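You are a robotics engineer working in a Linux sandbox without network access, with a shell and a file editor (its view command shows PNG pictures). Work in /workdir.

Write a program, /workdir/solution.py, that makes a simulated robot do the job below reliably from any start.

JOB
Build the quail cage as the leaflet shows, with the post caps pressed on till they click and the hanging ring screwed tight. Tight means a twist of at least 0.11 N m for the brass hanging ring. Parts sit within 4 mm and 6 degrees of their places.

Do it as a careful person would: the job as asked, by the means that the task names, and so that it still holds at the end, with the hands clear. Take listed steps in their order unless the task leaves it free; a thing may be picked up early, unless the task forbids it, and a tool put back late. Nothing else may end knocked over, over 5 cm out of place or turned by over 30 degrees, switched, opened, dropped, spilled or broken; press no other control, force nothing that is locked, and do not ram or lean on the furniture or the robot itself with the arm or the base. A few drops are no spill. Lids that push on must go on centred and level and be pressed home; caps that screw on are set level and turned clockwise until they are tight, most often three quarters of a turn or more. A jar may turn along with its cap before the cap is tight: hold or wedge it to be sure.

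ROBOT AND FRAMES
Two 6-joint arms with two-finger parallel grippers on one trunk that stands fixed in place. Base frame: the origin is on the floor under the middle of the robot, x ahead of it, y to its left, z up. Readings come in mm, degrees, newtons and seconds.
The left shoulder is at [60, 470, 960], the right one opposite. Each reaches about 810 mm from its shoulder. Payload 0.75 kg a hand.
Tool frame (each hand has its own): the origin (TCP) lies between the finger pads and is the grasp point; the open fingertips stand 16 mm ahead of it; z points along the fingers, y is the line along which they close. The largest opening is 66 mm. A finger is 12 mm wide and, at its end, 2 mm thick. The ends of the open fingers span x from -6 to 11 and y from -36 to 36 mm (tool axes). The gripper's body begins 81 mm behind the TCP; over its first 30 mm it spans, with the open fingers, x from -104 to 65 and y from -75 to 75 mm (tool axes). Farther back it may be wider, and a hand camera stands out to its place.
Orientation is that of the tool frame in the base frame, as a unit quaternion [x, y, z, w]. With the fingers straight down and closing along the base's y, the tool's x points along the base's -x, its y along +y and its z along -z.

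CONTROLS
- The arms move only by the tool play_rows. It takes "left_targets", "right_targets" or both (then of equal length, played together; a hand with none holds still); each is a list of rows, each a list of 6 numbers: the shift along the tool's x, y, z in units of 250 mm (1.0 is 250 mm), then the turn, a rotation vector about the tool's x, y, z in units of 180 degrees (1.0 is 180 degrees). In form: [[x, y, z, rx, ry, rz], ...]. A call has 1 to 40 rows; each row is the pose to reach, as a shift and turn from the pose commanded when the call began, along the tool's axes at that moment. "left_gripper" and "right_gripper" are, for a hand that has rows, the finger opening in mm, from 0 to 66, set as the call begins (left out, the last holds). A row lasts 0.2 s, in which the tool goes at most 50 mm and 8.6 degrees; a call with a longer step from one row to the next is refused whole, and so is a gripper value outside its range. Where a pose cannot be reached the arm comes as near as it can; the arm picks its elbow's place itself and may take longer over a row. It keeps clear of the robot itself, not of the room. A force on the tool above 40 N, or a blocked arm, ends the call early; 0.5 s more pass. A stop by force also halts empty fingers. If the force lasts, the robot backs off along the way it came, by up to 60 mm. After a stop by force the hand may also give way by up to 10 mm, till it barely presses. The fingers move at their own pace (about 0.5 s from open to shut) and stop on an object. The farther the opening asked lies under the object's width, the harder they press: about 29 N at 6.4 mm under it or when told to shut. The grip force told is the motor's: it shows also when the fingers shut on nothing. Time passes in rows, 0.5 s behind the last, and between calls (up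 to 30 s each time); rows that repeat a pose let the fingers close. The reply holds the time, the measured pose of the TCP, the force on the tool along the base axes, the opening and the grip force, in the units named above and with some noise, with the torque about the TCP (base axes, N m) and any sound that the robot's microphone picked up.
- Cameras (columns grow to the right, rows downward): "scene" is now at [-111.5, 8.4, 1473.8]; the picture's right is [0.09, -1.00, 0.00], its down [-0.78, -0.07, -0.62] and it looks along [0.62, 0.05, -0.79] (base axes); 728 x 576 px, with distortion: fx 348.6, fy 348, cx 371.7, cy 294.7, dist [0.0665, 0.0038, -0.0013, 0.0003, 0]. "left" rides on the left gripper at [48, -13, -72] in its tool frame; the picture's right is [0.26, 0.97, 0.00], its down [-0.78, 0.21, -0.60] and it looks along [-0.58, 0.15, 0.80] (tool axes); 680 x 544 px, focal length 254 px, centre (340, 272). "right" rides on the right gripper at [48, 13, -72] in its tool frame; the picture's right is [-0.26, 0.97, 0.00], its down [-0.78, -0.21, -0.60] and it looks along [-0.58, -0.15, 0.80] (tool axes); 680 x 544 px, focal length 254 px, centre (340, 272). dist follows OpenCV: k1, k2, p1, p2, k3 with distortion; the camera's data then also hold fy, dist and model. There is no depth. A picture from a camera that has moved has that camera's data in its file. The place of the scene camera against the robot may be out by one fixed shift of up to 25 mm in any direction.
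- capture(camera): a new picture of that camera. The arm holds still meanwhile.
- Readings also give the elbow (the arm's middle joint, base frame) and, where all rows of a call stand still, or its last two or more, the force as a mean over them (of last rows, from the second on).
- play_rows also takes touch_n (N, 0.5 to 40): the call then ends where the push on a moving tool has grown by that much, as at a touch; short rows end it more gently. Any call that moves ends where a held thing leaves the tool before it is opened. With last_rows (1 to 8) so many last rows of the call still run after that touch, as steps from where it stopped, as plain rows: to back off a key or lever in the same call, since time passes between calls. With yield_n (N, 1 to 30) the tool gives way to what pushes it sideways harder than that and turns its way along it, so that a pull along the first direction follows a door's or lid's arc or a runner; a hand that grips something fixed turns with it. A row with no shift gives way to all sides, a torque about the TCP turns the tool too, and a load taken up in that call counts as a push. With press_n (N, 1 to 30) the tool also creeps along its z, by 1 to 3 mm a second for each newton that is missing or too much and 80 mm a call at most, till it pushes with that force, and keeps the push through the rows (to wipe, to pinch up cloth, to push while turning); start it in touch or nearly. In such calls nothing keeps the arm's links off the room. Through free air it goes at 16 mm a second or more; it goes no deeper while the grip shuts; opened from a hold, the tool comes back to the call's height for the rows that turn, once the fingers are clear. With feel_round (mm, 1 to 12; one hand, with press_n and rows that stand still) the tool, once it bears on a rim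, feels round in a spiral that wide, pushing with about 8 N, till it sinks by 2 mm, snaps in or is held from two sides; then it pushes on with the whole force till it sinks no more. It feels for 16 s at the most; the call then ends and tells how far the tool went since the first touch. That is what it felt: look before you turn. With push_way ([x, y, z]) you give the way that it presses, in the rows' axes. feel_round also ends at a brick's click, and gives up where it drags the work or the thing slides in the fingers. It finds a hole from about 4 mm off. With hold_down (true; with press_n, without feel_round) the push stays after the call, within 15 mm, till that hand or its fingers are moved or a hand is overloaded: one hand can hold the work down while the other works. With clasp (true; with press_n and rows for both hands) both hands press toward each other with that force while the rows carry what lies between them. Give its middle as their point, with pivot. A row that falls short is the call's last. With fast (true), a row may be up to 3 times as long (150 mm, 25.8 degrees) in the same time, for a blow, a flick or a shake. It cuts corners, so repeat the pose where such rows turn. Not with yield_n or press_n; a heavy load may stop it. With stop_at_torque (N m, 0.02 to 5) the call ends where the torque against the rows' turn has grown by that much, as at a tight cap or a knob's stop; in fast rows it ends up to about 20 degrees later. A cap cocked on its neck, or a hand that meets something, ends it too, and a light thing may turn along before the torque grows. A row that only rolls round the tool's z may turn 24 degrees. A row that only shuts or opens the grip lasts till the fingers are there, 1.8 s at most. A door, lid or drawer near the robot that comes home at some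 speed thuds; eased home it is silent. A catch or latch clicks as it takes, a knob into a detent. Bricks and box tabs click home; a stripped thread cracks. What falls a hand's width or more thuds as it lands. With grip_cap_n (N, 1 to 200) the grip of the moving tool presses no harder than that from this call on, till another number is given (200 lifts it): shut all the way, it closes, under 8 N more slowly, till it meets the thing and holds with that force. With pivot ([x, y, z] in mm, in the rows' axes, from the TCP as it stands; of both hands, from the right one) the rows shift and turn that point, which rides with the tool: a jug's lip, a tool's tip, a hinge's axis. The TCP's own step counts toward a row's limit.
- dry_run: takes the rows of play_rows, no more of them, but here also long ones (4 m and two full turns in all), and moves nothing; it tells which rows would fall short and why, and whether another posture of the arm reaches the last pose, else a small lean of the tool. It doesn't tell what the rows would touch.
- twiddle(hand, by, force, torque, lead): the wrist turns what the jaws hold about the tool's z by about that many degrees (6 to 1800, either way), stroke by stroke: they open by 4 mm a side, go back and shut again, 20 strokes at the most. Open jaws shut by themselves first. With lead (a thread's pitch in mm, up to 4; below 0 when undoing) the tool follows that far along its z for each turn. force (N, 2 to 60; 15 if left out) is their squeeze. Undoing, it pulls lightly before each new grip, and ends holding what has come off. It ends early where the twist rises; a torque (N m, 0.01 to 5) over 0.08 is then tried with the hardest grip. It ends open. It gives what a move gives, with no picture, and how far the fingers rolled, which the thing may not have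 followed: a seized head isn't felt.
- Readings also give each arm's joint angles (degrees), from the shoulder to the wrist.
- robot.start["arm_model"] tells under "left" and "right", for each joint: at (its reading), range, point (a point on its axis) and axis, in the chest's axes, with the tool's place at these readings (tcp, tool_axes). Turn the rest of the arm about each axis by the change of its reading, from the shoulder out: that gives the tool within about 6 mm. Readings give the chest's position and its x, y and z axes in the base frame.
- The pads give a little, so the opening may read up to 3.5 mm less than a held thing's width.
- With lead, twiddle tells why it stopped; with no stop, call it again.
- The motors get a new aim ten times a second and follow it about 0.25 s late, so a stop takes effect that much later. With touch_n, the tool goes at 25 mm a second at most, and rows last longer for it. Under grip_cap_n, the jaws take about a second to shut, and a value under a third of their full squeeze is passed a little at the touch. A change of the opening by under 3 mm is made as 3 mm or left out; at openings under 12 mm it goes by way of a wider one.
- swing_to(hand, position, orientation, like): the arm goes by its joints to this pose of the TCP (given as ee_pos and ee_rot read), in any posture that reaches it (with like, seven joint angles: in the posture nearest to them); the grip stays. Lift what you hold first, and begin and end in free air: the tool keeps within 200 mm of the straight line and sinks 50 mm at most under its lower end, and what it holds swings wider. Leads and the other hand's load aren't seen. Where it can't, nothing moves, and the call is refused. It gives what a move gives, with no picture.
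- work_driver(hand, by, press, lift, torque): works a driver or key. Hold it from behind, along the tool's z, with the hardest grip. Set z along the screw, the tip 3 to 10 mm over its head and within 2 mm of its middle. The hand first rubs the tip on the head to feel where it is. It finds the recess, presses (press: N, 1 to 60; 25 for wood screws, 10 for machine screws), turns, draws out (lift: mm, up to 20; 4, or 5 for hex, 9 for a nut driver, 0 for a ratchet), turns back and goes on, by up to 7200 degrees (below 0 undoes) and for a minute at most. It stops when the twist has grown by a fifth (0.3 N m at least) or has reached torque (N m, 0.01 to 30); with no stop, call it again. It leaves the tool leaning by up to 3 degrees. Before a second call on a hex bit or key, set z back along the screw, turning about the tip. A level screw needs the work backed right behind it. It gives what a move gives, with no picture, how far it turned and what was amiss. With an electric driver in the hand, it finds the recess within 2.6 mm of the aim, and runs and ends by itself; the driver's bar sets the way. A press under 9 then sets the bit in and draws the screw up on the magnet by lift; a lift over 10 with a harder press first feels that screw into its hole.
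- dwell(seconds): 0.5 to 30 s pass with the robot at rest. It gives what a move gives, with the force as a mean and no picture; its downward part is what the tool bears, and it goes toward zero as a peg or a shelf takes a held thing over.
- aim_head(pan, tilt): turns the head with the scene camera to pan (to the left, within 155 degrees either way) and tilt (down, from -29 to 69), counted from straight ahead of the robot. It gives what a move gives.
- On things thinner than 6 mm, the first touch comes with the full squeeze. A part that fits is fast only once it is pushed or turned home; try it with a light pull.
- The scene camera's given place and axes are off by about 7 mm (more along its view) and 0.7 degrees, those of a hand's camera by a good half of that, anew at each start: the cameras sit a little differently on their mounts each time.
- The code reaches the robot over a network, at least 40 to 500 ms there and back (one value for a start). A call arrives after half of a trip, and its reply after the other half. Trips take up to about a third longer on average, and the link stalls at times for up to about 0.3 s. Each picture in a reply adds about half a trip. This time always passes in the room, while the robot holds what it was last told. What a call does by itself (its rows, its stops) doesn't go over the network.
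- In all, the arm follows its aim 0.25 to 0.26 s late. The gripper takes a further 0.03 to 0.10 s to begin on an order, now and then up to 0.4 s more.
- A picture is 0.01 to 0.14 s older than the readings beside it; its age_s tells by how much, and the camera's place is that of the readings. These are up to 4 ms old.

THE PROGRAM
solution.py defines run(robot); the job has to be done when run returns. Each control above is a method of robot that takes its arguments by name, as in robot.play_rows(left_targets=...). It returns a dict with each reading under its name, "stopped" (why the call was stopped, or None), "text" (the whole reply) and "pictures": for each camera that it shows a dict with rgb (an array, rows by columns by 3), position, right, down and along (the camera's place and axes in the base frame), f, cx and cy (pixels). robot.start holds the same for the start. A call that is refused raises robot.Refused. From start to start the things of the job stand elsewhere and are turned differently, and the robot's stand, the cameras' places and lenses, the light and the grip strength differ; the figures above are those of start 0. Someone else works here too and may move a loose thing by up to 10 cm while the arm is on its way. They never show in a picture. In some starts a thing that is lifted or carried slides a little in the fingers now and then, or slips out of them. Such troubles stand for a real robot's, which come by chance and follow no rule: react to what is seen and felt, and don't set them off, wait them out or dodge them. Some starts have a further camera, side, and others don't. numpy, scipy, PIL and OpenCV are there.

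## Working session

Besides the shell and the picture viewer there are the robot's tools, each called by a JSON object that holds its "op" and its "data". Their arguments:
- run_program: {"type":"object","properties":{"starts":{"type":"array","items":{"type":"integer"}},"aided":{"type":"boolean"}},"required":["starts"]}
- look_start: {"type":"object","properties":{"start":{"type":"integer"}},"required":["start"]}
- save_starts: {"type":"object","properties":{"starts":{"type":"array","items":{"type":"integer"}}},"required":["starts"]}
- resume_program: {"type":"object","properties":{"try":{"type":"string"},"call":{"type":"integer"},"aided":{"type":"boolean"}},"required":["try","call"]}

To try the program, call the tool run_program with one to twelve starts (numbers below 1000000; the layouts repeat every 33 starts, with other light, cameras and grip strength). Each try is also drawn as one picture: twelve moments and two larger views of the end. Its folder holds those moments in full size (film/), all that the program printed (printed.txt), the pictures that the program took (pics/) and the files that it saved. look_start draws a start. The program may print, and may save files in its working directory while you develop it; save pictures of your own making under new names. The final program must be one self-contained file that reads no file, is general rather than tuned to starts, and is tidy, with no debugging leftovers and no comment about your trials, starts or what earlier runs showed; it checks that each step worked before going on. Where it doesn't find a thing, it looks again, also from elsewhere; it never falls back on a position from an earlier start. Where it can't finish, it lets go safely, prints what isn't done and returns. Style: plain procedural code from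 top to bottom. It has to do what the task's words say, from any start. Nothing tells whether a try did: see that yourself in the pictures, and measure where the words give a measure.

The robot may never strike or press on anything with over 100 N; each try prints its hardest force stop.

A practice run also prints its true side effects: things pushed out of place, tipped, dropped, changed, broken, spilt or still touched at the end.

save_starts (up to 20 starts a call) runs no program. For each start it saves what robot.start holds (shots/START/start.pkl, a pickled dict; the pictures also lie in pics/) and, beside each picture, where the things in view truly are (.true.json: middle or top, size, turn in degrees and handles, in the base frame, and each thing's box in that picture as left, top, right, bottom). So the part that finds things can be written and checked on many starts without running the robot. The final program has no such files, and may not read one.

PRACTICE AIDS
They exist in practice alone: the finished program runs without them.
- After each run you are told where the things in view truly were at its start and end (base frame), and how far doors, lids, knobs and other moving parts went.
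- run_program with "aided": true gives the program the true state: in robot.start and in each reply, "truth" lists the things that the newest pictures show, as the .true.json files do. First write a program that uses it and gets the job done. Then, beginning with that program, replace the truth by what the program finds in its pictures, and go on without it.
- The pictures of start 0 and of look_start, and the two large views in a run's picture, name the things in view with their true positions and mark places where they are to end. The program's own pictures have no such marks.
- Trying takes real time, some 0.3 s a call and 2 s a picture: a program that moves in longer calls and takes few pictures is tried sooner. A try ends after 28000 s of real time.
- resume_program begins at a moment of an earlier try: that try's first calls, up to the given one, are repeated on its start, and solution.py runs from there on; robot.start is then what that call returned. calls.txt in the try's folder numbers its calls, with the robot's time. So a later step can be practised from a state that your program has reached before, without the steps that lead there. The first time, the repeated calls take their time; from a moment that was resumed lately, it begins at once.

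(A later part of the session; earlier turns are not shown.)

```bash
cd /workdir; cat src/g_handle.py
```

```text
# ---------------------------------------------------------------- planning grasps

ROUND = range(0, 360, 15)
BACK = 45.0  # the length of the straight approach


def grasps_at(points, yaws, tilts, best_tilt, width, depth=9.0, rolls=(0, 180), cost=0.0, lean=0.0, pad=PAD_X):
    """Grasps: tool poses in a part's frame, with their costs. The pads meet the points depth ahead of the TCP.
    A grasp may be taken with a lean about the part's x; the part then swings into line with the pads."""
    return [SimpleNamespace(pose=pose(point, R) @ pose([-pad, 0, -depth]), point=point, width=width,
                            taken=pose(point, turn([lean, 0, 0]) @ R) @ pose([-pad, 0, -depth]),
                            wide=min(width + 18, 66), ajar=min(width + 13, 66),
                            cost=cost + abs(tilt - best_tilt) / 60 + abs(point[0]) / 40 + abs(lean) / 12)
            for point in np.array(points, float) for yaw in yaws for tilt in tilts
            for R in [pointing(yaw, tilt, roll) for roll in rolls]]


def make_grasps():
    grasps = {name: grasps_at([(0, 0, 24)], ROUND, (0, 12, 24, 36, 48), 0, 2 * r) for name, r in CUP_RADIUS.items()}
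    grasps["post"] = [grasp for below, cost in ((34, 0), (22, 0.2)) for grasp in grasps_at(
        [(0, 0, POST_TOP - below)], range(0, 360, 90), range(0, 100, 10), 20, 22, 6, cost=cost)]
    for grasp in grasps["post"]:
        grasp.cost += 0.5 * (grasp.pose[2, 0] > 0.2)  # from above, the camera does not see the post's foot
    for name, h in PANEL_HEIGHT.items():
        grasps[name] = [grasp for depth, cost in ((-2, 0), (11, 0.3)) for lean in (0, -6, 6, -12, 12)
                        for grasp in grasps_at([(x, 0, h - 6) for x in (0, -16, 16, -32, 32)], (0, 180),
                                               range(0, 70, 10), 0, 6, depth, cost=cost, lean=lean)]
    grasps["roof"] = grasps_at([(0, 0, 61)], ROUND, range(0, 90, 10), 0, 25, 6)
    grasps["cap"] = (grasps_at([(0, 0, 12)], ROUND, range(0, 141, 8), 48, 20.5, 11)
                     + grasps_at([(0, 0, 15.5)], ROUND, [90], 90, 31.5, 10, (90, 270), 1.5))
    grasps["ring"] = (grasps_at([(0, 0, EYE_MIDDLE)], (90, 270), range(54, 141, 6), 64, 2 * (EYE + WIRE), 12)
                      + grasps_at([(0, 0, 7)], (90, 270), range(60, 141, 10), 105, 2 * BARREL[0], 10, cost=0.3)
                      + grasps_at([(0, 0, 9)], (0, 180), (0,), 0, 2 * BARREL[0], 10, (0,), pad=0.7))
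    grasps["presser"] = grasps_at([(0, 0, 25.5)], ROUND, range(0, 36, 6), -10, 12.5, 16)
    return grasps


def awkwardness(hand, tool, rise, on_tool, world, open_world=None):
    """The cost of working at a tool pose, coming along the fingers and leaving upward or the reverse."""
    poses = [tool, lifted(tool, rise), tool @ pose([0, 0, -BACK]), tool @ pose([0, 0, -15]), lifted(tool, rise / 2)]
    postures, gap = [], 25.0
    for M in poses:
        postures.append(reach(hand, M))
        if postures[-1] is None or np.abs(postures[-1] - postures[0]).max() > 75:
            return np.inf
    for k, q in enumerate(postures):
        gap = min(gap, room(hand, q, on_tool, world if k in (1, 4) or open_world is None else open_world))
        if gap < 1.0:
            return np.inf
    return max(map(strain, postures)) + max(1 - gap / 10, 0)


def drop_for(hand, grasp, job, seat, world):
    """The cost of bringing a part in this grasp to a seat, and the least height over it to let go at."""
    tool, on_tool = seat @ grasp.pose, hand_balls(hand, grasp.ajar)
    q, options = reach(hand, lifted(tool, job.hover)), [(np.inf, 0)]
    for drop in job.drops if q is not None else ():
        if drop / 30 < min(options)[0]:
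            options.append((awkwardness(hand, lifted(tool, drop), job.hover - drop, on_tool, world) + drop / 30, drop))
    return (*min(options), q)


def seat_for(hand, grasp, job, world, start, memory):
    """The cheapest seat for a part that is brought from the posture start: cost, the seat's number, and the
    height to let go at. For screwing, the wrist is best wound back."""
    options = [(np.inf, 0, 0)]
    for k, seat in enumerate(job.seats()):
        key = hand, grasp.ajar, np.rint(seat @ grasp.pose * [20, 20, 20, 0.5]).astype(int).tobytes()
        if key not in memory:
            memory[key] = drop_for(hand, grasp, job, seat, world)
        cost, drop, q = memory[key]
        if cost < np.inf:
            way = (SENSE[hand] * q[5] + 171) / 100 if job.fasten is screw_on else np.abs(q - start).sum() / 1200
            options.append((cost + way, k, drop))
    return min(options)


def ways_to_take(job, M):
    """The hands and grasps, cheapest first, that may take a part lying at the pose M, judged by reach alone."""
    options = []
    for grasp in filter(job.suits, W.grasps[kind(job.name)]):
        tool = M @ grasp.taken
        if abs(tool[2, 1]) < 0.4 and tool[2, 2] < 0.02:
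            cost, postures = grasp.cost + 3 * abs(tool[2, 1]), [(hand, reach(hand, tool)) for hand in HANDS]
            options += [(cost + strain(q), cost, hand, grasp, q) for hand, q in postures if q is not None]
    return sorted(options, key=lambda option: option[0])


def rise_of(name):
    """How far a part is lifted straight up to come free."""
    return 45 if name in PANELS else 35


def plan(job):
    """The best hand and grasp for taking a part to one of the job's seats, or None."""
    name, best, memory = job.name, None, {}
    M, world, open_world = where(name), solids(without=name), solids()
    for least, cost, hand, grasp, q in ways_to_take(job, M):
        if best and least > best.cost - 0.25:
            break
        cost += awkwardness(hand, M @ grasp.taken, rise_of(name), hand_balls(hand, grasp.wide), world,
                            world if name in CAPS + ["ring"] else open_world)
        if cost < (best.cost if best else np.inf):
            placing, seat, drop = seat_for(hand, grasp, job, world, q, memory)
            if cost + placing < (best.cost if best else np.inf):
                best = SimpleNamespace(cost=cost + placing, hand=hand, grasp=grasp, seat=seat, drop=drop)
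    return best


# ---------------------------------------------------------------- taking and setting down

def landmarks():
    return [name for name in ["floor", *W.placed] if known(name) and name in ["floor", "roof", *WELLS, *POSTS]]


def shaken(share):
    """Allows for the cage sliding on the table, and for its posts and roof shifting in their play."""
    for name in landmarks():
        if name == "floor":
            loosen(name, share * np.array([2, 2, 0, 0, 0, 1]))
        elif name not in WELLS:
            loosen(name, share * np.array([0.1, 0.1, 0.1, 0.7, 0.7, 0.5] if name in POSTS else [1, 1, 0.3, 0.1, 0.1, 0.4]))


def spot(name, cameras, spread):
    """Looks at a part and the cage. Tells whether the part was seen."""
    loosen(name, spread)
    shaken(0.15)
    names = list(dict.fromkeys([*landmarks(), name]))
    return found(look(cameras, names, [body for body in names if body in ("floor", name)])[name])


def note_rest(name, parent, M):
    """Remembers a pose at which a part may be found if it gets lost."""
    W.rests[name] = [(parent, inv(where(parent)) @ M)] + W.rests.get(name, [])[:1]


def lose(name):
    """Forgets where a part is, and looks for it in the last pictures."""
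    note_rest(name, W.bodies[name].parent, where(name))
    W.hints, W.bodies[name].present = [where(name)[:3, 3]], False
    W.hints += discover(W.pics[-1], [name])


def take(name, hand, grasp):
    """Closes the fingers, which stand open before the part, on it."""
    arm = W.arm[hand]
    for distance in (BACK, 22):
        if distance < BACK:
            slide(hand, where(name) @ grasp.taken @ pose([0, 0, -distance]))
        loose = W.bodies[name].parent is None
        if not spot(name, [hand], NUDGE if loose else NUDGE / 2) and loose:
            lose(name)
            raise Trouble(f"the {name} is not where it was")
    tool = where(name) @ grasp.taken
    settle(hand, tool @ pose([0, 0, -16]), TIPS, 1.5, 2)
    slide(hand, tool, 0.2)
    settle(hand, tool, TIPS, 0.9, 3)
    set_fingers(hand, 0)
    if not max(grasp.width - 5, 2) < arm.opening < grasp.width + 4:
        lose(name)
        raise Trouble(f"the fingers missed the {name}")
    note_rest(name, W.bodies[name].parent, where(name))
    local = inv(where(hand)) @ where(name)
    point, across = carry(local, grasp.point), local[:3, :3] @ grasp.pose[:3, 1]
    R = turn(np.degrees(cross(across, np.array([0, 1.0, 0])))) @ local[:3, :3]
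    arm.held, arm.grasp = name, grasp
    put(name, hand, pose(point * [1, 0, 1] - R @ grasp.point, R), [1, 0.4, 1, 1, 1.5, 1])


def grasp_in(hand):
    """The grasp as the hand has it now."""
    return SimpleNamespace(pose=inv(where(W.arm[hand].held)) @ where(hand), ajar=W.arm[hand].grasp.ajar)


def post_observer(hand, job, grasp, number, drop, afresh=False):
    """Takes the other hand to where it will see the part go in."""
    seat = job.seats()[number]
    poses = [lifted(seat, job.entry + 7), lifted(seat, job.hover), lifted(seat, drop), where(job.name)]
    tools = [M @ grasp.pose for M in poses]
    postures = [backward(hand, tool) for tool in tools + [tools[2] @ pose([0, 0, -BACK])]]
    busy = [arm_balls(hand, q, hand_balls(hand, grasp.ajar)) for q in postures if q is not None]
    keys = carry(lifted(seat, job.entry), job.keys)
    subjects = {mate: subject_at(keys[[norm(keys - where(mate)[:3, 3], axis=1).argmin()]], where(mate),
                                 [1.5, 1.5, 1, 0.5, 0.5, 0.7]) for mate in job.mates}
    subjects[job.name] = subject_at(keys, tools[0], [1.5, 1.5, 1.5, 0.5, 2.5, 0.5])
    watch(OTHER[hand], subjects, busy or [other_balls(OTHER[hand])], {job.name: poses[0]}, afresh)


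def check_grip(hand):
    if W.arm[hand].opening < 2:
        raise Trouble(f"the {W.arm[hand].held} has slipped out")


def fetch(job, choice):
    name, hand, grasp = job.name, choice.hand, choice.grasp
    tool = where(name) @ grasp.taken
    make_way(hand, [tool, tool @ pose([0, 0, -BACK]), lifted(tool, rise_of(name))])
    travel(hand, reach(hand, tool @ pose([0, 0, -BACK])), grasp.wide)
    if job.mates:
        post_observer(hand, job, grasp, choice.seat, choice.drop)
    take(name, hand, grasp)
    slide(hand, lifted(where(hand), rise_of(name)), 0.2, free=False)


def tool_for(hand, seat):
    """The tool pose that has the held part at the seat."""
    return seat @ grasp_in(hand).pose


def height_over(name, seat):
    return where(name)[2, 3] - seat[2, 3]


def lower(hand, job, seat, end):
    """Lowers the held part in steps to the height end over its seat. Returns the height at which it came to rest."""
    height = min(height_over(job.name, seat), job.entry + 5)
    for _ in range(24):
        rest = height_over(job.name, seat)
        if rest < end + 0.8 or rest - height > (job.push if rest < job.entry - 3 else 5):
            break
        step = 20 if rest < job.entry - 10 and rest - height < 3 else 3.5
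        height = max(height - step, min(height - 2.5, end + 1))
        slide(hand, tool_for(hand, lifted(seat, height)), 0.2, free=height > job.entry + 1)
    return height_over(job.name, seat)


def sight(hand, job, number, drop, afresh):
    """Looks at the held part and its mates, from further sides until the other hand's camera has seen them."""
    for count in range(3 if job.mates else 1):
        check_grip(hand)
        if job.mates and (afresh or count):
            post_observer(hand, job, grasp_in(hand), number, drop, afresh=True)
        spot(job.name, [OTHER[hand], hand] if job.mates else [hand], SLIP * 0.7)
        seen = sum(found(best_share(mate), 0.4) for mate in job.mates)
        if job.mates and found(W.shares[OTHER[hand]][job.name]) and 2 * seen >= len(job.mates):
            return


def carry_over(hand, job):
    """Carries the held part to above the best seat. Returns the seat's number and the height to let go at."""
    check_grip(hand)
    spot(job.name, [hand], SLIP)
    world = solids(without=job.name)
    cost, number, drop = seat_for(hand, grasp_in(hand), job, world, angles(hand), {})
    if cost == np.inf:
        cost, number, drop = seat_for(hand, W.arm[hand].grasp, job, world, angles(hand), {})
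    goal = reach(hand, tool_for(hand, lifted(job.seats()[number], job.hover))) if cost < np.inf else None
    if goal is None:
        raise Trouble(f"the {job.name} cannot be brought to its place")
    tool = tool_for(hand, lifted(job.seats()[number], drop))
    make_way(hand, [forward(hand, goal), tool, tool @ pose([0, 0, -BACK])])
    travel(hand, goal)
    return number, drop


def set_down(hand, job):
    """Carries the held part to a seat and lowers it in. What has gone in deep is never pulled out again, as the
    cage would come along. Returns the seat's number."""
    name = job.name
    number, drop = carry_over(hand, job)
    note_rest(name, job.base, job.seats()[number])
    sight(hand, job, number, drop, False)
    for count in range(6):
        rest = height_over(name, job.seats()[number])
        if job.mates and rest > job.entry:
            if not W.arm[hand].anchored or count:
                anchor(hand)
            slide(hand, tool_for(hand, lifted(job.seats()[number], job.entry + 7)))
        if job.mates:
            sight(hand, job, number, drop, count in (2, 4))
        seat, keys = job.seats()[number], carry(inv(grasp_in(hand).pose), job.keys)
        cost, least, _ = drop_for(hand, grasp_in(hand), job, seat, solids(without=name))
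        drop = least if cost < np.inf else drop
        if rest > job.entry:
            settle(hand, tool_for(hand, lifted(seat, job.entry + 5)), keys, 0.8 if job.mates else 2, 4)
        rest = lower(hand, job, seat, drop)
        deep = rest < job.entry - 14
        if job.fasten(hand, job, seat) if job.fasten else rest < drop + 3 or deep and (rest < 60 or count > 1):
            return number
        slide(hand, tool_for(hand, lifted(seat, rest + 1 if deep else job.entry + 12)), 0.2, free=False)
        shaken(1)
        loosen(name, SLIP + 0.5)
    raise Trouble(f"the {name} does not go into its place")


def let_go(hand, job, seat):
    """Opens the fingers, draws them back and looks whether the part has stayed."""
    arm, name = W.arm[hand], job.name
    set_fingers(hand, max(arm.grasp.ajar, arm.opening + 8))
    arm.held = None
    put(name, job.base, inv(where(job.base)) @ seat, job.play)
    slide(hand, where(hand) @ pose([0, 0, -BACK]), free=False)
    anchor(hand)
    shaken(1 if job.mates else 0)
    if not spot(name, [OTHER[hand], hand] if job.mates else [hand], np.multiply(job.play, 0.5)):
        lose(name)
        hunt([name], W.hints)


def misfit(job):
    """How far (mm) the part is off the nearest of its seats: to the side, and in height."""
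    points = np.vstack([job.keys, job.keys[0] + 30 * UP])
    misses = [np.abs(carry(where(job.name), points) - carry(seat, points)) for seat in job.seats()]
    miss = min(misses, key=np.sum)
    return norm(miss[:, :2], axis=1).max(), miss[:, 2].max()


def bring(job, choice):
    """Takes a part and sets it down on one of the job's seats."""
    if not holder(job.name):
        fetch(job, choice)
    hand = holder(job.name)
    number = set_down(hand, job)
    let_go(hand, job, job.seats()[number])


def push_home(job):
    """Takes hold of a part that has stuck on its way in, and pushes it on."""
    seats, top = job.seats(), where(job.name)
    seat = min(seats, key=lambda M: norm(turn_of(M[:3, :3] @ top[:3, :3].T)))
    rest = height_over(job.name, seat)
    choice = plan(SimpleNamespace(**{**vars(job), "seats": lambda: [seat], "hover": rest + 1,
                                     "drops": [drop for drop in job.drops if drop < rest - 3]}))
    if choice:
        hand, tool = choice.hand, top @ choice.grasp.taken @ pose([0, 0, -BACK])
        make_way(hand, [tool, top @ choice.grasp.taken, seat @ choice.grasp.pose])
        travel(hand, reach(hand, tool), choice.grasp.wide)
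        take(job.name, hand, choice.grasp)
        lower(hand, job, seat, choice.drop - 3)
        let_go(hand, job, seat)


def sits(job):
    """Whether a part is in its seat. If it has only gone in part of the way, it is pushed home first."""
    if holder(job.name) or not job.mates:
        return False
    for allowed in (3.5, 6):
        aside, height = misfit(job)
        if aside < 6 and allowed < height < job.entry - 2 and not job.fasten:
            push_home(job)
    aside, height = misfit(job)
    return job.name in W.fastened if job.fasten else aside < 6 and height < max(7, job.entry - 14)


def deliver(name, stages):
    """Does the first of the jobs that stages() gives. The later ones lay the part so that earlier ones can be done."""
    allowed = 9
    for _ in range(5):
        hunt([name], W.hints)
        jobs = stages()
        if sits(jobs[0]):
            return
        for rank, job in enumerate(jobs[:allowed]):
            choice = None if holder(name) else plan(job)
            if choice or holder(name) and job.suits(W.arm[holder(name)].grasp) and rank == W.rank:
                break
        else:
            break
        W.rank, allowed = rank, max(rank, 1)
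        bring(job, choice)
        if rank == 0 and not job.mates:
            return
    raise Trouble(f"no grasp brings the {name} to its place")
```

```bash
cd /workdir; cat src/h_job.py src/z_run.py
```

```text
# ---------------------------------------------------------------- making room

def new_job(name, seats, entry, base="floor", mates=(), keys=((0, 0, 0),), hover=None, drops=(0,),
            play=(0.5, 0.5, 1, 0.5, 0.5, 1), suits=bool, push=5, fasten=None):
    """A part and where it is to go. seats() gives the poses that will do; entry is the height over the seat at
    which it meets its mates, with its points keys; it is carried in at the height hover and may be let go at the
    heights drops; play is how much it may then lie off its seat on the body base. suits(grasp) sifts the grasps,
    push is how far the arm may be driven beyond a part that sticks, and fasten(hand, job, seat) fixes it once it
    has been lowered."""
    return SimpleNamespace(name=name, seats=seats, entry=entry, base=base, mates=list(mates), keys=np.array(keys, float),
                           hover=hover or entry + 18, drops=drops, play=play, suits=suits, push=push, fasten=fasten)


def spun(M, yaws):
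    return [M @ flat(0, 0, 0, yaw) for yaw in yaws]


def building_place():
    """Where both arms reach round the cage: between the racks, at the front edge of the table. The gate goes in
    with the left arm, so on the right half of the table the cage is turned with its front towards that arm."""
    racks, yaw = where("racks"), yaw_of(where("floor"))
    y = np.clip(90.0, racks[1, 3] - 35, racks[1, 3] + 60)
    yaws = [yaw + wrap(square - yaw) for square in ((180, 270) if y < 70 else (0, 90, 180, 270))]
    return flat(racks[0, 3] + 338, y, TABLE + FLOOR, min(yaws, key=lambda square: abs(square - yaw)))


def floor_way():
    """Poses of the floor from where it lies to the building place. It is turned in the middle of the lane."""
    floor, racks = where("floor"), where("racks")
    stops, twist = [floor, W.site], abs(wrap(yaw_of(W.site) - yaw_of(floor)))
    if twist > 8:
        square = yaw_of(floor) - wrap(yaw_of(floor) - yaw_of(W.site), 90)
        ahead = [(480, square), (385, square)] if abs(wrap(square - yaw_of(W.site))) > 1 else [(450, square)]
        ahead = [(x, yaw) for x, yaw in ahead if floor[0, 3] > racks[0, 3] + x + 20]
        if not ahead or abs(wrap(square - yaw_of(W.site))) > 1:
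            ahead.append((385, yaw_of(W.site)))
        stops[1:1] = [flat(racks[0, 3] + x, racks[1, 3] + 14, TABLE + FLOOR, yaw) for x, yaw in ahead]
    way = [floor]
    for a, b in zip(stops, stops[1:]):
        count = int(norm((b - a)[:3, 3]) / 22 + abs(wrap(yaw_of(b) - yaw_of(a))) / 7) + 1
        way += [between(a, b, k / count) for k in range(1, count + 1)]
    return way


def off_the_floor(point, poses):
    """Least distance of a point from the floor at these poses."""
    return min(norm(np.maximum(np.abs(carry(inv(M), point)[:2]) - 105, 0)) for M in poses)


def free_spots(name, hand, near, wanted):
    """A few wanted places on the table with room for the hand, the nearest to the point near first."""
    world, chosen = solids(without=name), []
    spots = carry(where("racks"), [(x, y, 0) for x in range(280, 600, 20) for y in range(-560, 590, 20)])
    spots[:, 2] = TABLE
    needed = np.array([(x, y, 16, 15) for x, y, _ in 34 * spokes(10)]
                      + [(0, 0, 21, 20), (0, 0, 56, 55), (0, 0, 110, 70), (0, 0, 170, 85)])
    for place in sorted(filter(wanted, spots), key=lambda place: norm(place - near)):
        if len(chosen) < 5 and all(norm(place - other) > 45 for other in chosen):
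            if gaps(world, needed + [*place, 0]).min() > 0:
                chosen.append(place)
    return chosen


def distance_from(hand, point):
    return norm((point - SHOULDER[hand])[:2])


def own_side(hand, point, least=90):
    """Whether a point lies beside the cage on the side of this hand."""
    return SENSE[hand] * (W.site[1, 3] - point[1]) > 105 + least and distance_from(hand, point) < 620


def by_the_head(grasp):
    return grasp.pose[2, 2] < -0.5


def handy(name, hand, poses, suits):
    """Those poses of a part at which the hand can take it up well, in a grasp that suits."""
    world, job, costs = solids(without=name), SimpleNamespace(name=name, suits=suits), []
    for M in poses:
        grasps = [grasp for _, _, side, grasp, _ in ways_to_take(job, M) if side == hand]
        costs.append(min((awkwardness(hand, M @ grasp.taken, 35, hand_balls(hand, grasp.wide), world)
                          for grasp in grasps[:8:2]), default=np.inf))
    return [M for M, cost in zip(poses, costs) if cost <= min(costs) + 0.45]


def from_above(grasp):
    return grasp.pose[2, 2] < -0.99


def lay_job(name, hand, near, wanted, suits):
    """Puts a small part on a free spot, so that the hand can take it again in a grasp that suits."""
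    rest = pose()
    if name not in WELLS and suits is not from_above:
        rests = spun(LYING[kind(name)], (0, 180) if name == "ring" else ROUND)
        rest = max(rests, key=lambda M: M[2, :2] @ where(name)[2, :2])
    seats = [flat(*place, yaw) @ rest for place in free_spots(name, hand, near, wanted) for yaw in range(0, 360, 30)]
    return new_job(name, cache(lambda: seats if name in WELLS else handy(name, hand, seats, suits)), 0.0, base=None,
                   hover=35, play=(2, 2, 0.2, 0.2, 0.2, 5))


def side_job(name, hand, suits=by_the_head):
    """Lays a small part on the hand's side, out of the way of the floor."""
    way, least = floor_way(), 240 if name in WELLS else 380
    return lay_job(name, hand, where(name)[:3, 3] * [0.5, 1, 1] + [150, 0, 0], suits=suits, wanted=lambda place: (
        own_side(hand, place, 45 if name in WELLS else 90) and least < distance_from(hand, place) < 570
        and off_the_floor(place, way) > 50))


def middle_job(name, hand):
    """Lays a small part where the hand can take it over from the other one."""
    return lay_job(name, hand, np.array([300, 0, TABLE]), lambda place: distance_from(hand, place) < 650, bool)


def nearer_hand(name):
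    return min(HANDS, key=lambda hand: distance_from(hand, where(name)[:3, 3]))


def in_the_way(name):
    point = middle_ball(name, where(name))[0, :3]
    return (off_the_floor(point, floor_way()[1:]) < min(off_the_floor(point, [where("floor")]) - 3, breadth(name) / 2 + 14)
            or off_the_floor(point, [W.site]) < (50 if name in WELLS else 75))


def clear_away(name, hand=None):
    """Takes a small part out of the floor's way, or to the side of a given hand. One that no hand can get at
    is left for later."""
    hunt([name], W.hints)
    if holder(name) or in_the_way(name) or hand and not own_side(hand, where(name)[:3, 3], 50):
        hands = [hand] if hand else sorted(HANDS, key=lambda side: side != nearer_hand(name))

        def stages():
            jobs = [side_job(name, side) for side in hands]
            seats = [seat for job in jobs for seat in job.seats()]
            jobs[0].seats = lambda: seats
            return [jobs[0], middle_job(name, hands[0])]

        if holder(name) or any(map(plan, stages())):
            deliver(name, stages)


def pinch_floor(way):
    """The hand and grasp on the wood between two wells that take the floor farthest along its way."""
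    world, options, wells = solids(without="floor"), [], np.array(list(WELLS.values()))
    for a, b in zip(wells, np.roll(wells, 1, axis=0)):
        across, width = unit((b - a) * [1, 1, 0]), norm((b - a)[:2]) - a[2] - b[2]
        point, yaw = a * [1, 1, 0] + across * (a[2] + width / 2) - 9 * UP, np.degrees(np.arctan2(*across[1::-1]))
        for grasp in grasps_at([point], (yaw - 90, yaw + 90), range(0, 50, 8), 0, width, 16):
            for hand in HANDS:
                costs, on_tool = [], hand_balls(hand, grasp.wide)
                for M in way:
                    cost = awkwardness(hand, M @ grasp.pose, 10, on_tool, world)
                    if cost == np.inf:
                        break
                    costs.append(cost)
                if len(costs) > 1:
                    options.append((grasp.cost + max(costs) - 4 * len(costs) / len(way), hand, grasp))
    if not options:
        raise Trouble("no grasp moves the floor")
    return min(options, key=lambda option: option[0])[1:]


def floor_is_placed():
    return norm((where("floor") - W.site)[:2, 3]) < 7 and abs(wrap(yaw_of(where("floor")) - yaw_of(W.site))) < 4


def pull_floor(hand, grasp):
    """Draws the pinched floor along its way in short legs, as long as the pinch and the reach allow."""
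    world, on_tool = solids(without="floor"), hand_balls(hand, grasp.wide)
    for _ in range(12):
        hold = inv(where("floor")) @ where(hand)
        slip = yaw_of(hold @ inv(grasp.pose))
        if floor_is_placed() or abs(slip) > 12:
            return
        hold = pose([*hold[:2, 3], grasp.pose[2, 3] - 1.5], turn([0, 0, slip]) @ grasp.pose[:3, :3])
        tools = [M @ hold for M in floor_way()[1:4]]
        costs = [awkwardness(hand, tool, 10, on_tool, world) for tool in tools] + [np.inf]
        tools = tools[:costs.index(np.inf)]
        if not tools:
            return
        drive(hand, [backward(hand, tool) for tool in tools], 0.25, free=False)
        moved = where(hand) @ inv(hold)
        put("floor", None, flat(*moved[:2, 3], TABLE + FLOOR, yaw_of(moved)), [2, 2, 0.2, 0, 0, 3])
        if not spot("floor", [hand], NUDGE * [1, 1, 0, 0, 0, 1.5]):
            return


def draw_floor():
    """Pinches the wood between two wells and draws the floor to the building place."""
    for _ in range(7):
        hunt(["floor"], W.hints)
        if floor_is_placed():
            return
        hand, grasp = pinch_floor(floor_way())
        make_way(hand, [M @ grasp.pose for M in floor_way()])
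        travel(hand, reach(hand, where("floor") @ grasp.pose @ pose([0, 0, -BACK])), grasp.wide)
        if spot("floor", [hand], NUDGE):
            settle(hand, where("floor") @ grasp.pose @ pose([0, 0, -16]), TIPS, 1.5, 3)
            slide(hand, where("floor") @ grasp.pose, 0.2)
            set_fingers(hand, 0)
            if abs(W.arm[hand].opening - grasp.width) < 7:
                pull_floor(hand, grasp)
            set_fingers(hand, grasp.ajar)
            slide(hand, where(hand) @ pose([0, 0, -BACK]))
        if not spot("floor", [hand], 2 * NUDGE):
            lose("floor")
    raise Trouble("the floor does not come to the building place")


# ---------------------------------------------------------------- the steps of the leaflet

CATCH = 3.5  # a cap that is not yet pressed rests this high over the roof
STROKE_END = 160.0
TIGHT = 0.17  # N m, with a margin over the twist that the ring needs


def cup_job(name):
    x, y, _ = WELLS[name]
    return new_job(name, lambda: spun(where("floor") @ pose([x, y, -WELL_DEPTH]), ROUND), WELL_DEPTH,
                   mates=["floor"], hover=WELL_DEPTH + 36)


def post_job(name, corner):
    return new_job(name, lambda: spun(where("floor") @ pose(CORNER * QUARTERS[corner]), range(0, 360, 90)), TENON,
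                   mates=["floor"], keys=[(0, 0, -TENON)], hover=TENON + 32, play=(0.3, 0.3, 1, 1, 1, 1.5), push=14)


def panel_job(name, corners, rest=0.0):
    posts = [W.post_at[corner] for corner in corners]

    def seats():
        a, b = (carry(where(post), [0, 0, POST_TOP]) for post in posts)
        yaw = np.degrees(np.arctan2(*(b - a)[1::-1]))
        return spun(flat(*(a + b)[:2] / 2, where("floor")[2, 3] + rest, yaw), (0, 180))

    return new_job(name, seats, POST_TOP - rest, mates=posts, keys=[(-78, 0, 0), (78, 0, 0)],
                   hover=PEG_TOP - rest + 12, drops=range(0, 70, 8), play=(0.7, 0.7, 2, 0.7, 0.3, 0.5), push=8)


def roof_job():
    posts = [W.post_at[corner] for corner in range(4)]

    def seats():
        floor = where("floor")
        pegs = carry(inv(floor), [carry(where(post), [0, 0, PEG_TOP]) for post in posts])
        twist = np.degrees(np.mean([cross(corner, peg)[2] for corner, peg in zip(QUARTERS, pegs)]) / (2 * CORNER))
        return spun(floor @ flat(*pegs.mean(0)[:2], POST_TOP, twist), range(0, 360, 90))

    return new_job("roof", seats, PEG_TOP - POST_TOP, mates=posts, keys=CORNER * np.array(QUARTERS),
                   play=(0.7, 0.7, 1, 0.3, 0.3, 0.4))


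def place(job):
    deliver(job.name, lambda: [job])
    W.placed.append(job.name)


def corner_point(corner):
    return carry(where("floor"), CORNER * QUARTERS[corner])


def place_post():
    """Puts the nearest post into the free socket that is hardest to reach."""
    name = next(post for post in POSTS if post not in W.placed)
    free = [corner for corner in range(4) if corner not in W.post_at]
    corner = max(free, key=lambda k: distance_from("right", corner_point(k)))
    place(post_job(name, corner))
    W.post_at[corner] = name


SIDES = {"left": (1, 2), "back": (0, 1), "right": (3, 0), "front": (2, 3)}


def place_wall(side):
    """Slides a wall in. The wall that is farthest off in its rack is kept for the side that suits it best."""
    walls = [name for name in PANELS[2:] if name not in W.placed]
    if len(walls) > 1 and not any(map(holder, walls)):
        sides = list(SIDES)[list(SIDES).index(side):3]
        plans = [plan(panel_job(walls[-1], SIDES[other])) for other in sides]
        if np.argmin([choice.cost if choice else np.inf for choice in plans]) == 0:
            walls.reverse()
    place(panel_job(max(walls, key=lambda wall: holder(wall) is not None), SIDES[side]))


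def cap_job(name, corner):
    """Sets a cap on its peg, as far as it goes without force."""
    post, rest = W.post_at[corner], POST_TOP + ROOF_PLATE + CATCH
    return new_job(name, lambda: spun(pose(carry(where(post), [0, 0, rest])), ROUND), PEG_TOP - rest, base=post,
                   mates=[post], hover=PEG_TOP - rest + 21, play=(0.5, 0.5, 1.5, 1, 1, 1), suits=by_the_head)


def presser(name):
    """The hand and grasp that best set the nearly shut fingertips on the cone of a cap."""
    world, options = solids(without=name), []
    for grasp in W.grasps["presser"]:
        tool = pose(where(name)[:3, 3]) @ grasp.pose
        for hand in HANDS:
            q = reach(hand, lifted(tool, 25))
            if q is not None:
                options.append((3 * grasp.cost + strain(q) + np.abs(q - angles(hand)).sum() / 600, hand, grasp, tool))
    for _, hand, grasp, tool in sorted(options, key=lambda option: option[0])[:60]:
        if awkwardness(hand, tool, 25, hand_balls(hand, grasp.width), world) < 1.5:
            return hand, grasp
    raise Trouble(f"no hand gets over the {name}")


def press_cap(name):
    """Presses on a cap, harder and harder, until it clicks."""
    hand, grasp = presser(name)
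    tool = pose(where(name)[:3, 3]) @ grasp.pose
    make_way(hand, [tool, lifted(tool, 25)])
    travel(hand, reach(hand, lifted(tool, 25)), grasp.width)
    spot(name, [OTHER[hand], hand], NUDGE / 4)
    tool = pose(where(name)[:3, 3]) @ grasp.pose
    settle(hand, lifted(tool, 8), TIPS, 0.8, 4)
    slide(hand, tool, 0.2, free=False)
    for force in range(6, 44, 6):
        if W.clicks or not press(hand, tool, force) or W.reply[hand + "_force"][2] > 33:
            break
    press(hand, tool, 0)
    slide(hand, lifted(tool, 25), 0.2, grasp.ajar, free=False)
    anchor(hand)
    shaken(1)
    if not spot(name, [OTHER[hand], hand], [0.3, 0.3, 2, 0.5, 0.5, 0]):
        lose(name)


def cap_costs(corner):
    """For each hand, how awkward it is to put a cap on at this corner."""
    job, world = cap_job(CAPS[0], corner), solids()
    grasps = grasps_at([(0, 0, 12)], [0], [48], 48, 20.5, 11)
    return {hand: min(9, *(drop_for(hand, grasp, job, seat, world)[0] for grasp in grasps for seat in job.seats()))
            for hand in HANDS}


def place_cap():
    """Puts the handiest cap on the bare peg that most needs one of the hands."""
    costs = {corner: cap_costs(corner) for corner in range(4) if corner not in W.capped}
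    corner = max(costs, key=lambda k: abs(costs[k]["left"] - costs[k]["right"]))
    caps = [cap for cap in CAPS if cap not in W.placed]
    hunt(caps, W.hints)

    def trouble(cap):
        if holder(cap) or W.bodies[cap].parent == W.post_at[corner]:
            return -1
        choice = plan(cap_job(cap, corner))
        return choice.cost if choice else 10 + min(
            costs[corner][hand] + distance_from(hand, where(cap)[:3, 3]) / 100 for hand in HANDS)

    name = min(caps, key=trouble)
    hand = min(HANDS, key=lambda side: costs[corner][side] + distance_from(side, where(name)[:3, 3]) / 100)
    for _ in range(3):
        deliver(name, lambda: [cap_job(name, corner), side_job(name, hand), middle_job(name, hand)])
        if W.clicks:
            break
        press_cap(name)
    if not W.clicks:
        print(f"Not done: the {name} was pressed on, but no click was heard")
    W.placed.append(name)
    W.capped.append(corner)
    W.clicks = 0


def roll_to(hand, angle, step, **options):
    """Rolls the tool about its own axis alone; angle is the wrist's, counted clockwise from above."""
    aim = W.arm[hand].aim
    last = np.r_[aim[:5], SENSE[hand] * angle]
    count = int(abs(last[5] - aim[5]) / step) + 1
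    return play(hand, [aim + (last - aim) * k / count for k in range(1, count + 1)] + [last], at_once=40, **options)


def wrist_angle(hand):
    return SENSE[hand] * W.arm[hand].q[5]


def twist_stops(hand):
    """Turns the held ring up to the end of the stroke. True if it resists there twice within a small turn."""
    stops = []
    while len(stops) < 6 and not roll_to(hand, STROKE_END, 5 if not stops else 4, stop_at_torque=TIGHT):
        if "torque" not in W.reply["stopped"]:
            raise Trouble("the hand is overloaded at the ring")
        if stops and wrist_angle(hand) - stops[-1] < 15:
            return True
        stops.append(wrist_angle(hand))
    return False


def screw_on(hand, job, seat):
    """Turns a ring that has found its stud clockwise, half a turn a stroke, until it is tight."""
    arm, rest = W.arm[hand], height_over("ring", seat)
    if rest > job.entry - 3:
        return False
    make_way(hand, spun(where(hand), range(0, 360, 45)))
    slide(hand, tool_for(hand, lifted(seat, max(rest, 2) - 3)), 0.2, free=False)
    for _ in range(14):
        if twist_stops(hand):
            W.fastened.append("ring")
            return True
        set_fingers(hand, 52)
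        roll_to(hand, STROKE_END - 180, 8)
        set_fingers(hand, 0)
        check_grip(hand)
    return False


def ring_job(hand):
    """Where the arm cannot stand straight over the stud, the ring is set on leaning as little as it can."""
    def stud(lean):
        top = carry(where("roof"), KNOB_TOP * UP)
        return pose(top, turn(lean * unit(cross(UP, SHOULDER[hand] - top))))

    entry = STUD_TOP - KNOB_TOP
    upside_down = pose([0, 0, 19], pointing(0, 0))
    lean = next((lean for lean in np.arange(0, 6, 0.5)
                 if reach(hand, lifted(stud(lean), entry + 15) @ upside_down) is not None), 6)
    return new_job("ring", lambda: spun(stud(lean), ROUND), entry, base="roof", mates=["roof"], hover=entry + 12,
                   play=(0.5, 0.5, 2, 1, 1, 5), push=4, fasten=screw_on, suits=from_above)


def place_ring():
    """Stands the ring on the table, takes it from above and screws it on."""
    hand = nearer_hand("roof")
    deliver("ring", lambda: [ring_job(hand), side_job("ring", hand, from_above), side_job("ring", hand),
                             middle_job("ring", hand)])
    W.placed.append("ring")


# ---------------------------------------------------------------- the whole job

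def begin(robot):
    start = robot.start
    W.robot, W.x, W.P, W.bodies, W.arm = robot, np.zeros(0), np.zeros((0, 0)), {}, {}
    W.placed, W.fastened, W.capped, W.post_at, W.rank, W.clicks = [], [], [], {}, 0, 0
    W.pics, W.shares, W.hints, W.rests = [], {}, [], {}
    W.shapes, W.grasps, W.dice = make_shapes(), make_grasps(), np.random.default_rng(0)
    W.gain = {camera: np.ones(3) for camera in HANDS + ("scene",)}
    put("trunk", None, np.eye(4), np.zeros(6))
    put("scene eye", None, camera_pose(start["pictures"]["scene"]), [14, 14, 14, 0.7, 0.7, 0.7])
    for hand in HANDS:
        q = joints_read(hand, start)
        mount = inv(forward(hand, q, False)) @ camera_pose(start["pictures"][hand])
        W.arm[hand] = SimpleNamespace(
            q=q, aim=q, way=np.zeros(6, int), lag=LAG.copy(), local_lag=0 * LAG, anchored=False, held=None, grasp=None,
            opening=start[hand + "_opening"], mount=mount, lens=lens_of(hand, start["pictures"][hand]),
            offset=new_block(JOINT_OFFSET), play=new_block(JOINT_PLAY))
        put(hand + " base", None, pose(SHOULDER[hand]), [4.5, 4.5, 4, 0.35, 0.35, 0])
        put(hand + " eye", hand, mount, [4.5, 4.5, 5.5, 0.35, 0.35, 0.35])
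    for hand in HANDS:
        fit(develop(hand, start["pictures"][hand]), hand)
        W.arm[hand].lens.hidden = finger_mask(W.arm[hand].lens)


def survey():
    """Finds all parts, and with them the errors of the arms."""
    for hand in HANDS:
        anchor(hand)
        rise = line(hand, where(hand), lifted(where(hand), 1040 - where(hand)[2, 3]))
        if rise and where(hand)[2, 3] < 1020:
            drive(hand, rise)
        park(hand)
    pic = develop("scene", capture("scene"))
    if not find_racks(pic):
        raise Trouble("the racks are not found")
    for name in ("roof", "floor"):
        discover(pic, [name])
    hunt(PARTS, [place for name in ("cap", "dish", "blue") for place in blobs(pic, name)], first=HANDS * 3)
    W.site = building_place()


def make_room():
    """Clears the floor's way. Each arm gets a cap, and the ring goes to the arm that can stand over the roof."""
    hands = {"ring": min(HANDS, key=lambda hand: distance_from(hand, W.site[:3, 3]))}
    for hand in HANDS:
        hands[min((cap for cap in CAPS if cap not in hands), key=lambda cap: distance_from(hand, where(cap)[:3, 3]))] = hand
    for name in sorted(SMALL, key=lambda name: (name in hands, name not in WELLS)):
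        attempt(clear_away, name, hands.get(name))


def recover():
    """Frees the hands after a step that did not work."""
    for hand in HANDS:
        arm = W.arm[hand]
        if arm.held and arm.opening < 2:
            name, arm.held = arm.held, None
            W.hints, W.bodies[name].present = [where(name)[:3, 3]], False
            W.bodies[name].parent = None
        if not arm.held and arm.opening < 60:
            set_fingers(hand, min(arm.opening + 14, 66))
        if room(hand, angles(hand), tool_balls(hand), solids(without=hand)) < 12:
            slide(hand, lifted(where(hand), 25) if arm.held else where(hand) @ pose([0, 0, -30]), free=False)
        if not arm.anchored:
            anchor(hand)


def attempt(step, *arguments):
    """Does a step, with up to three more tries."""
    for _ in range(3):
        try:
            return step(*arguments)
        except Trouble as trouble:
            print("Trying again:", trouble)
            recover()
    return step(*arguments)


def build():
    for name in WELLS:
        if name not in W.placed:
            attempt(place, cup_job(name))
    for _ in range(4 - len(W.post_at)):
        attempt(place_post)
    for side in list(SIDES)[sum(name in W.placed for name in PANELS):3]:
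        attempt(place_wall, side)
    for job in (panel_job("gate", SIDES["front"]), panel_job("door", SIDES["front"], PANEL_HEIGHT["gate"]), roof_job()):
        if job.name not in W.placed:
            attempt(place, job)
    W.clicks = 0
    for _ in range(4 - len(W.capped)):
        attempt(place_cap)
    attempt(place_ring)
```

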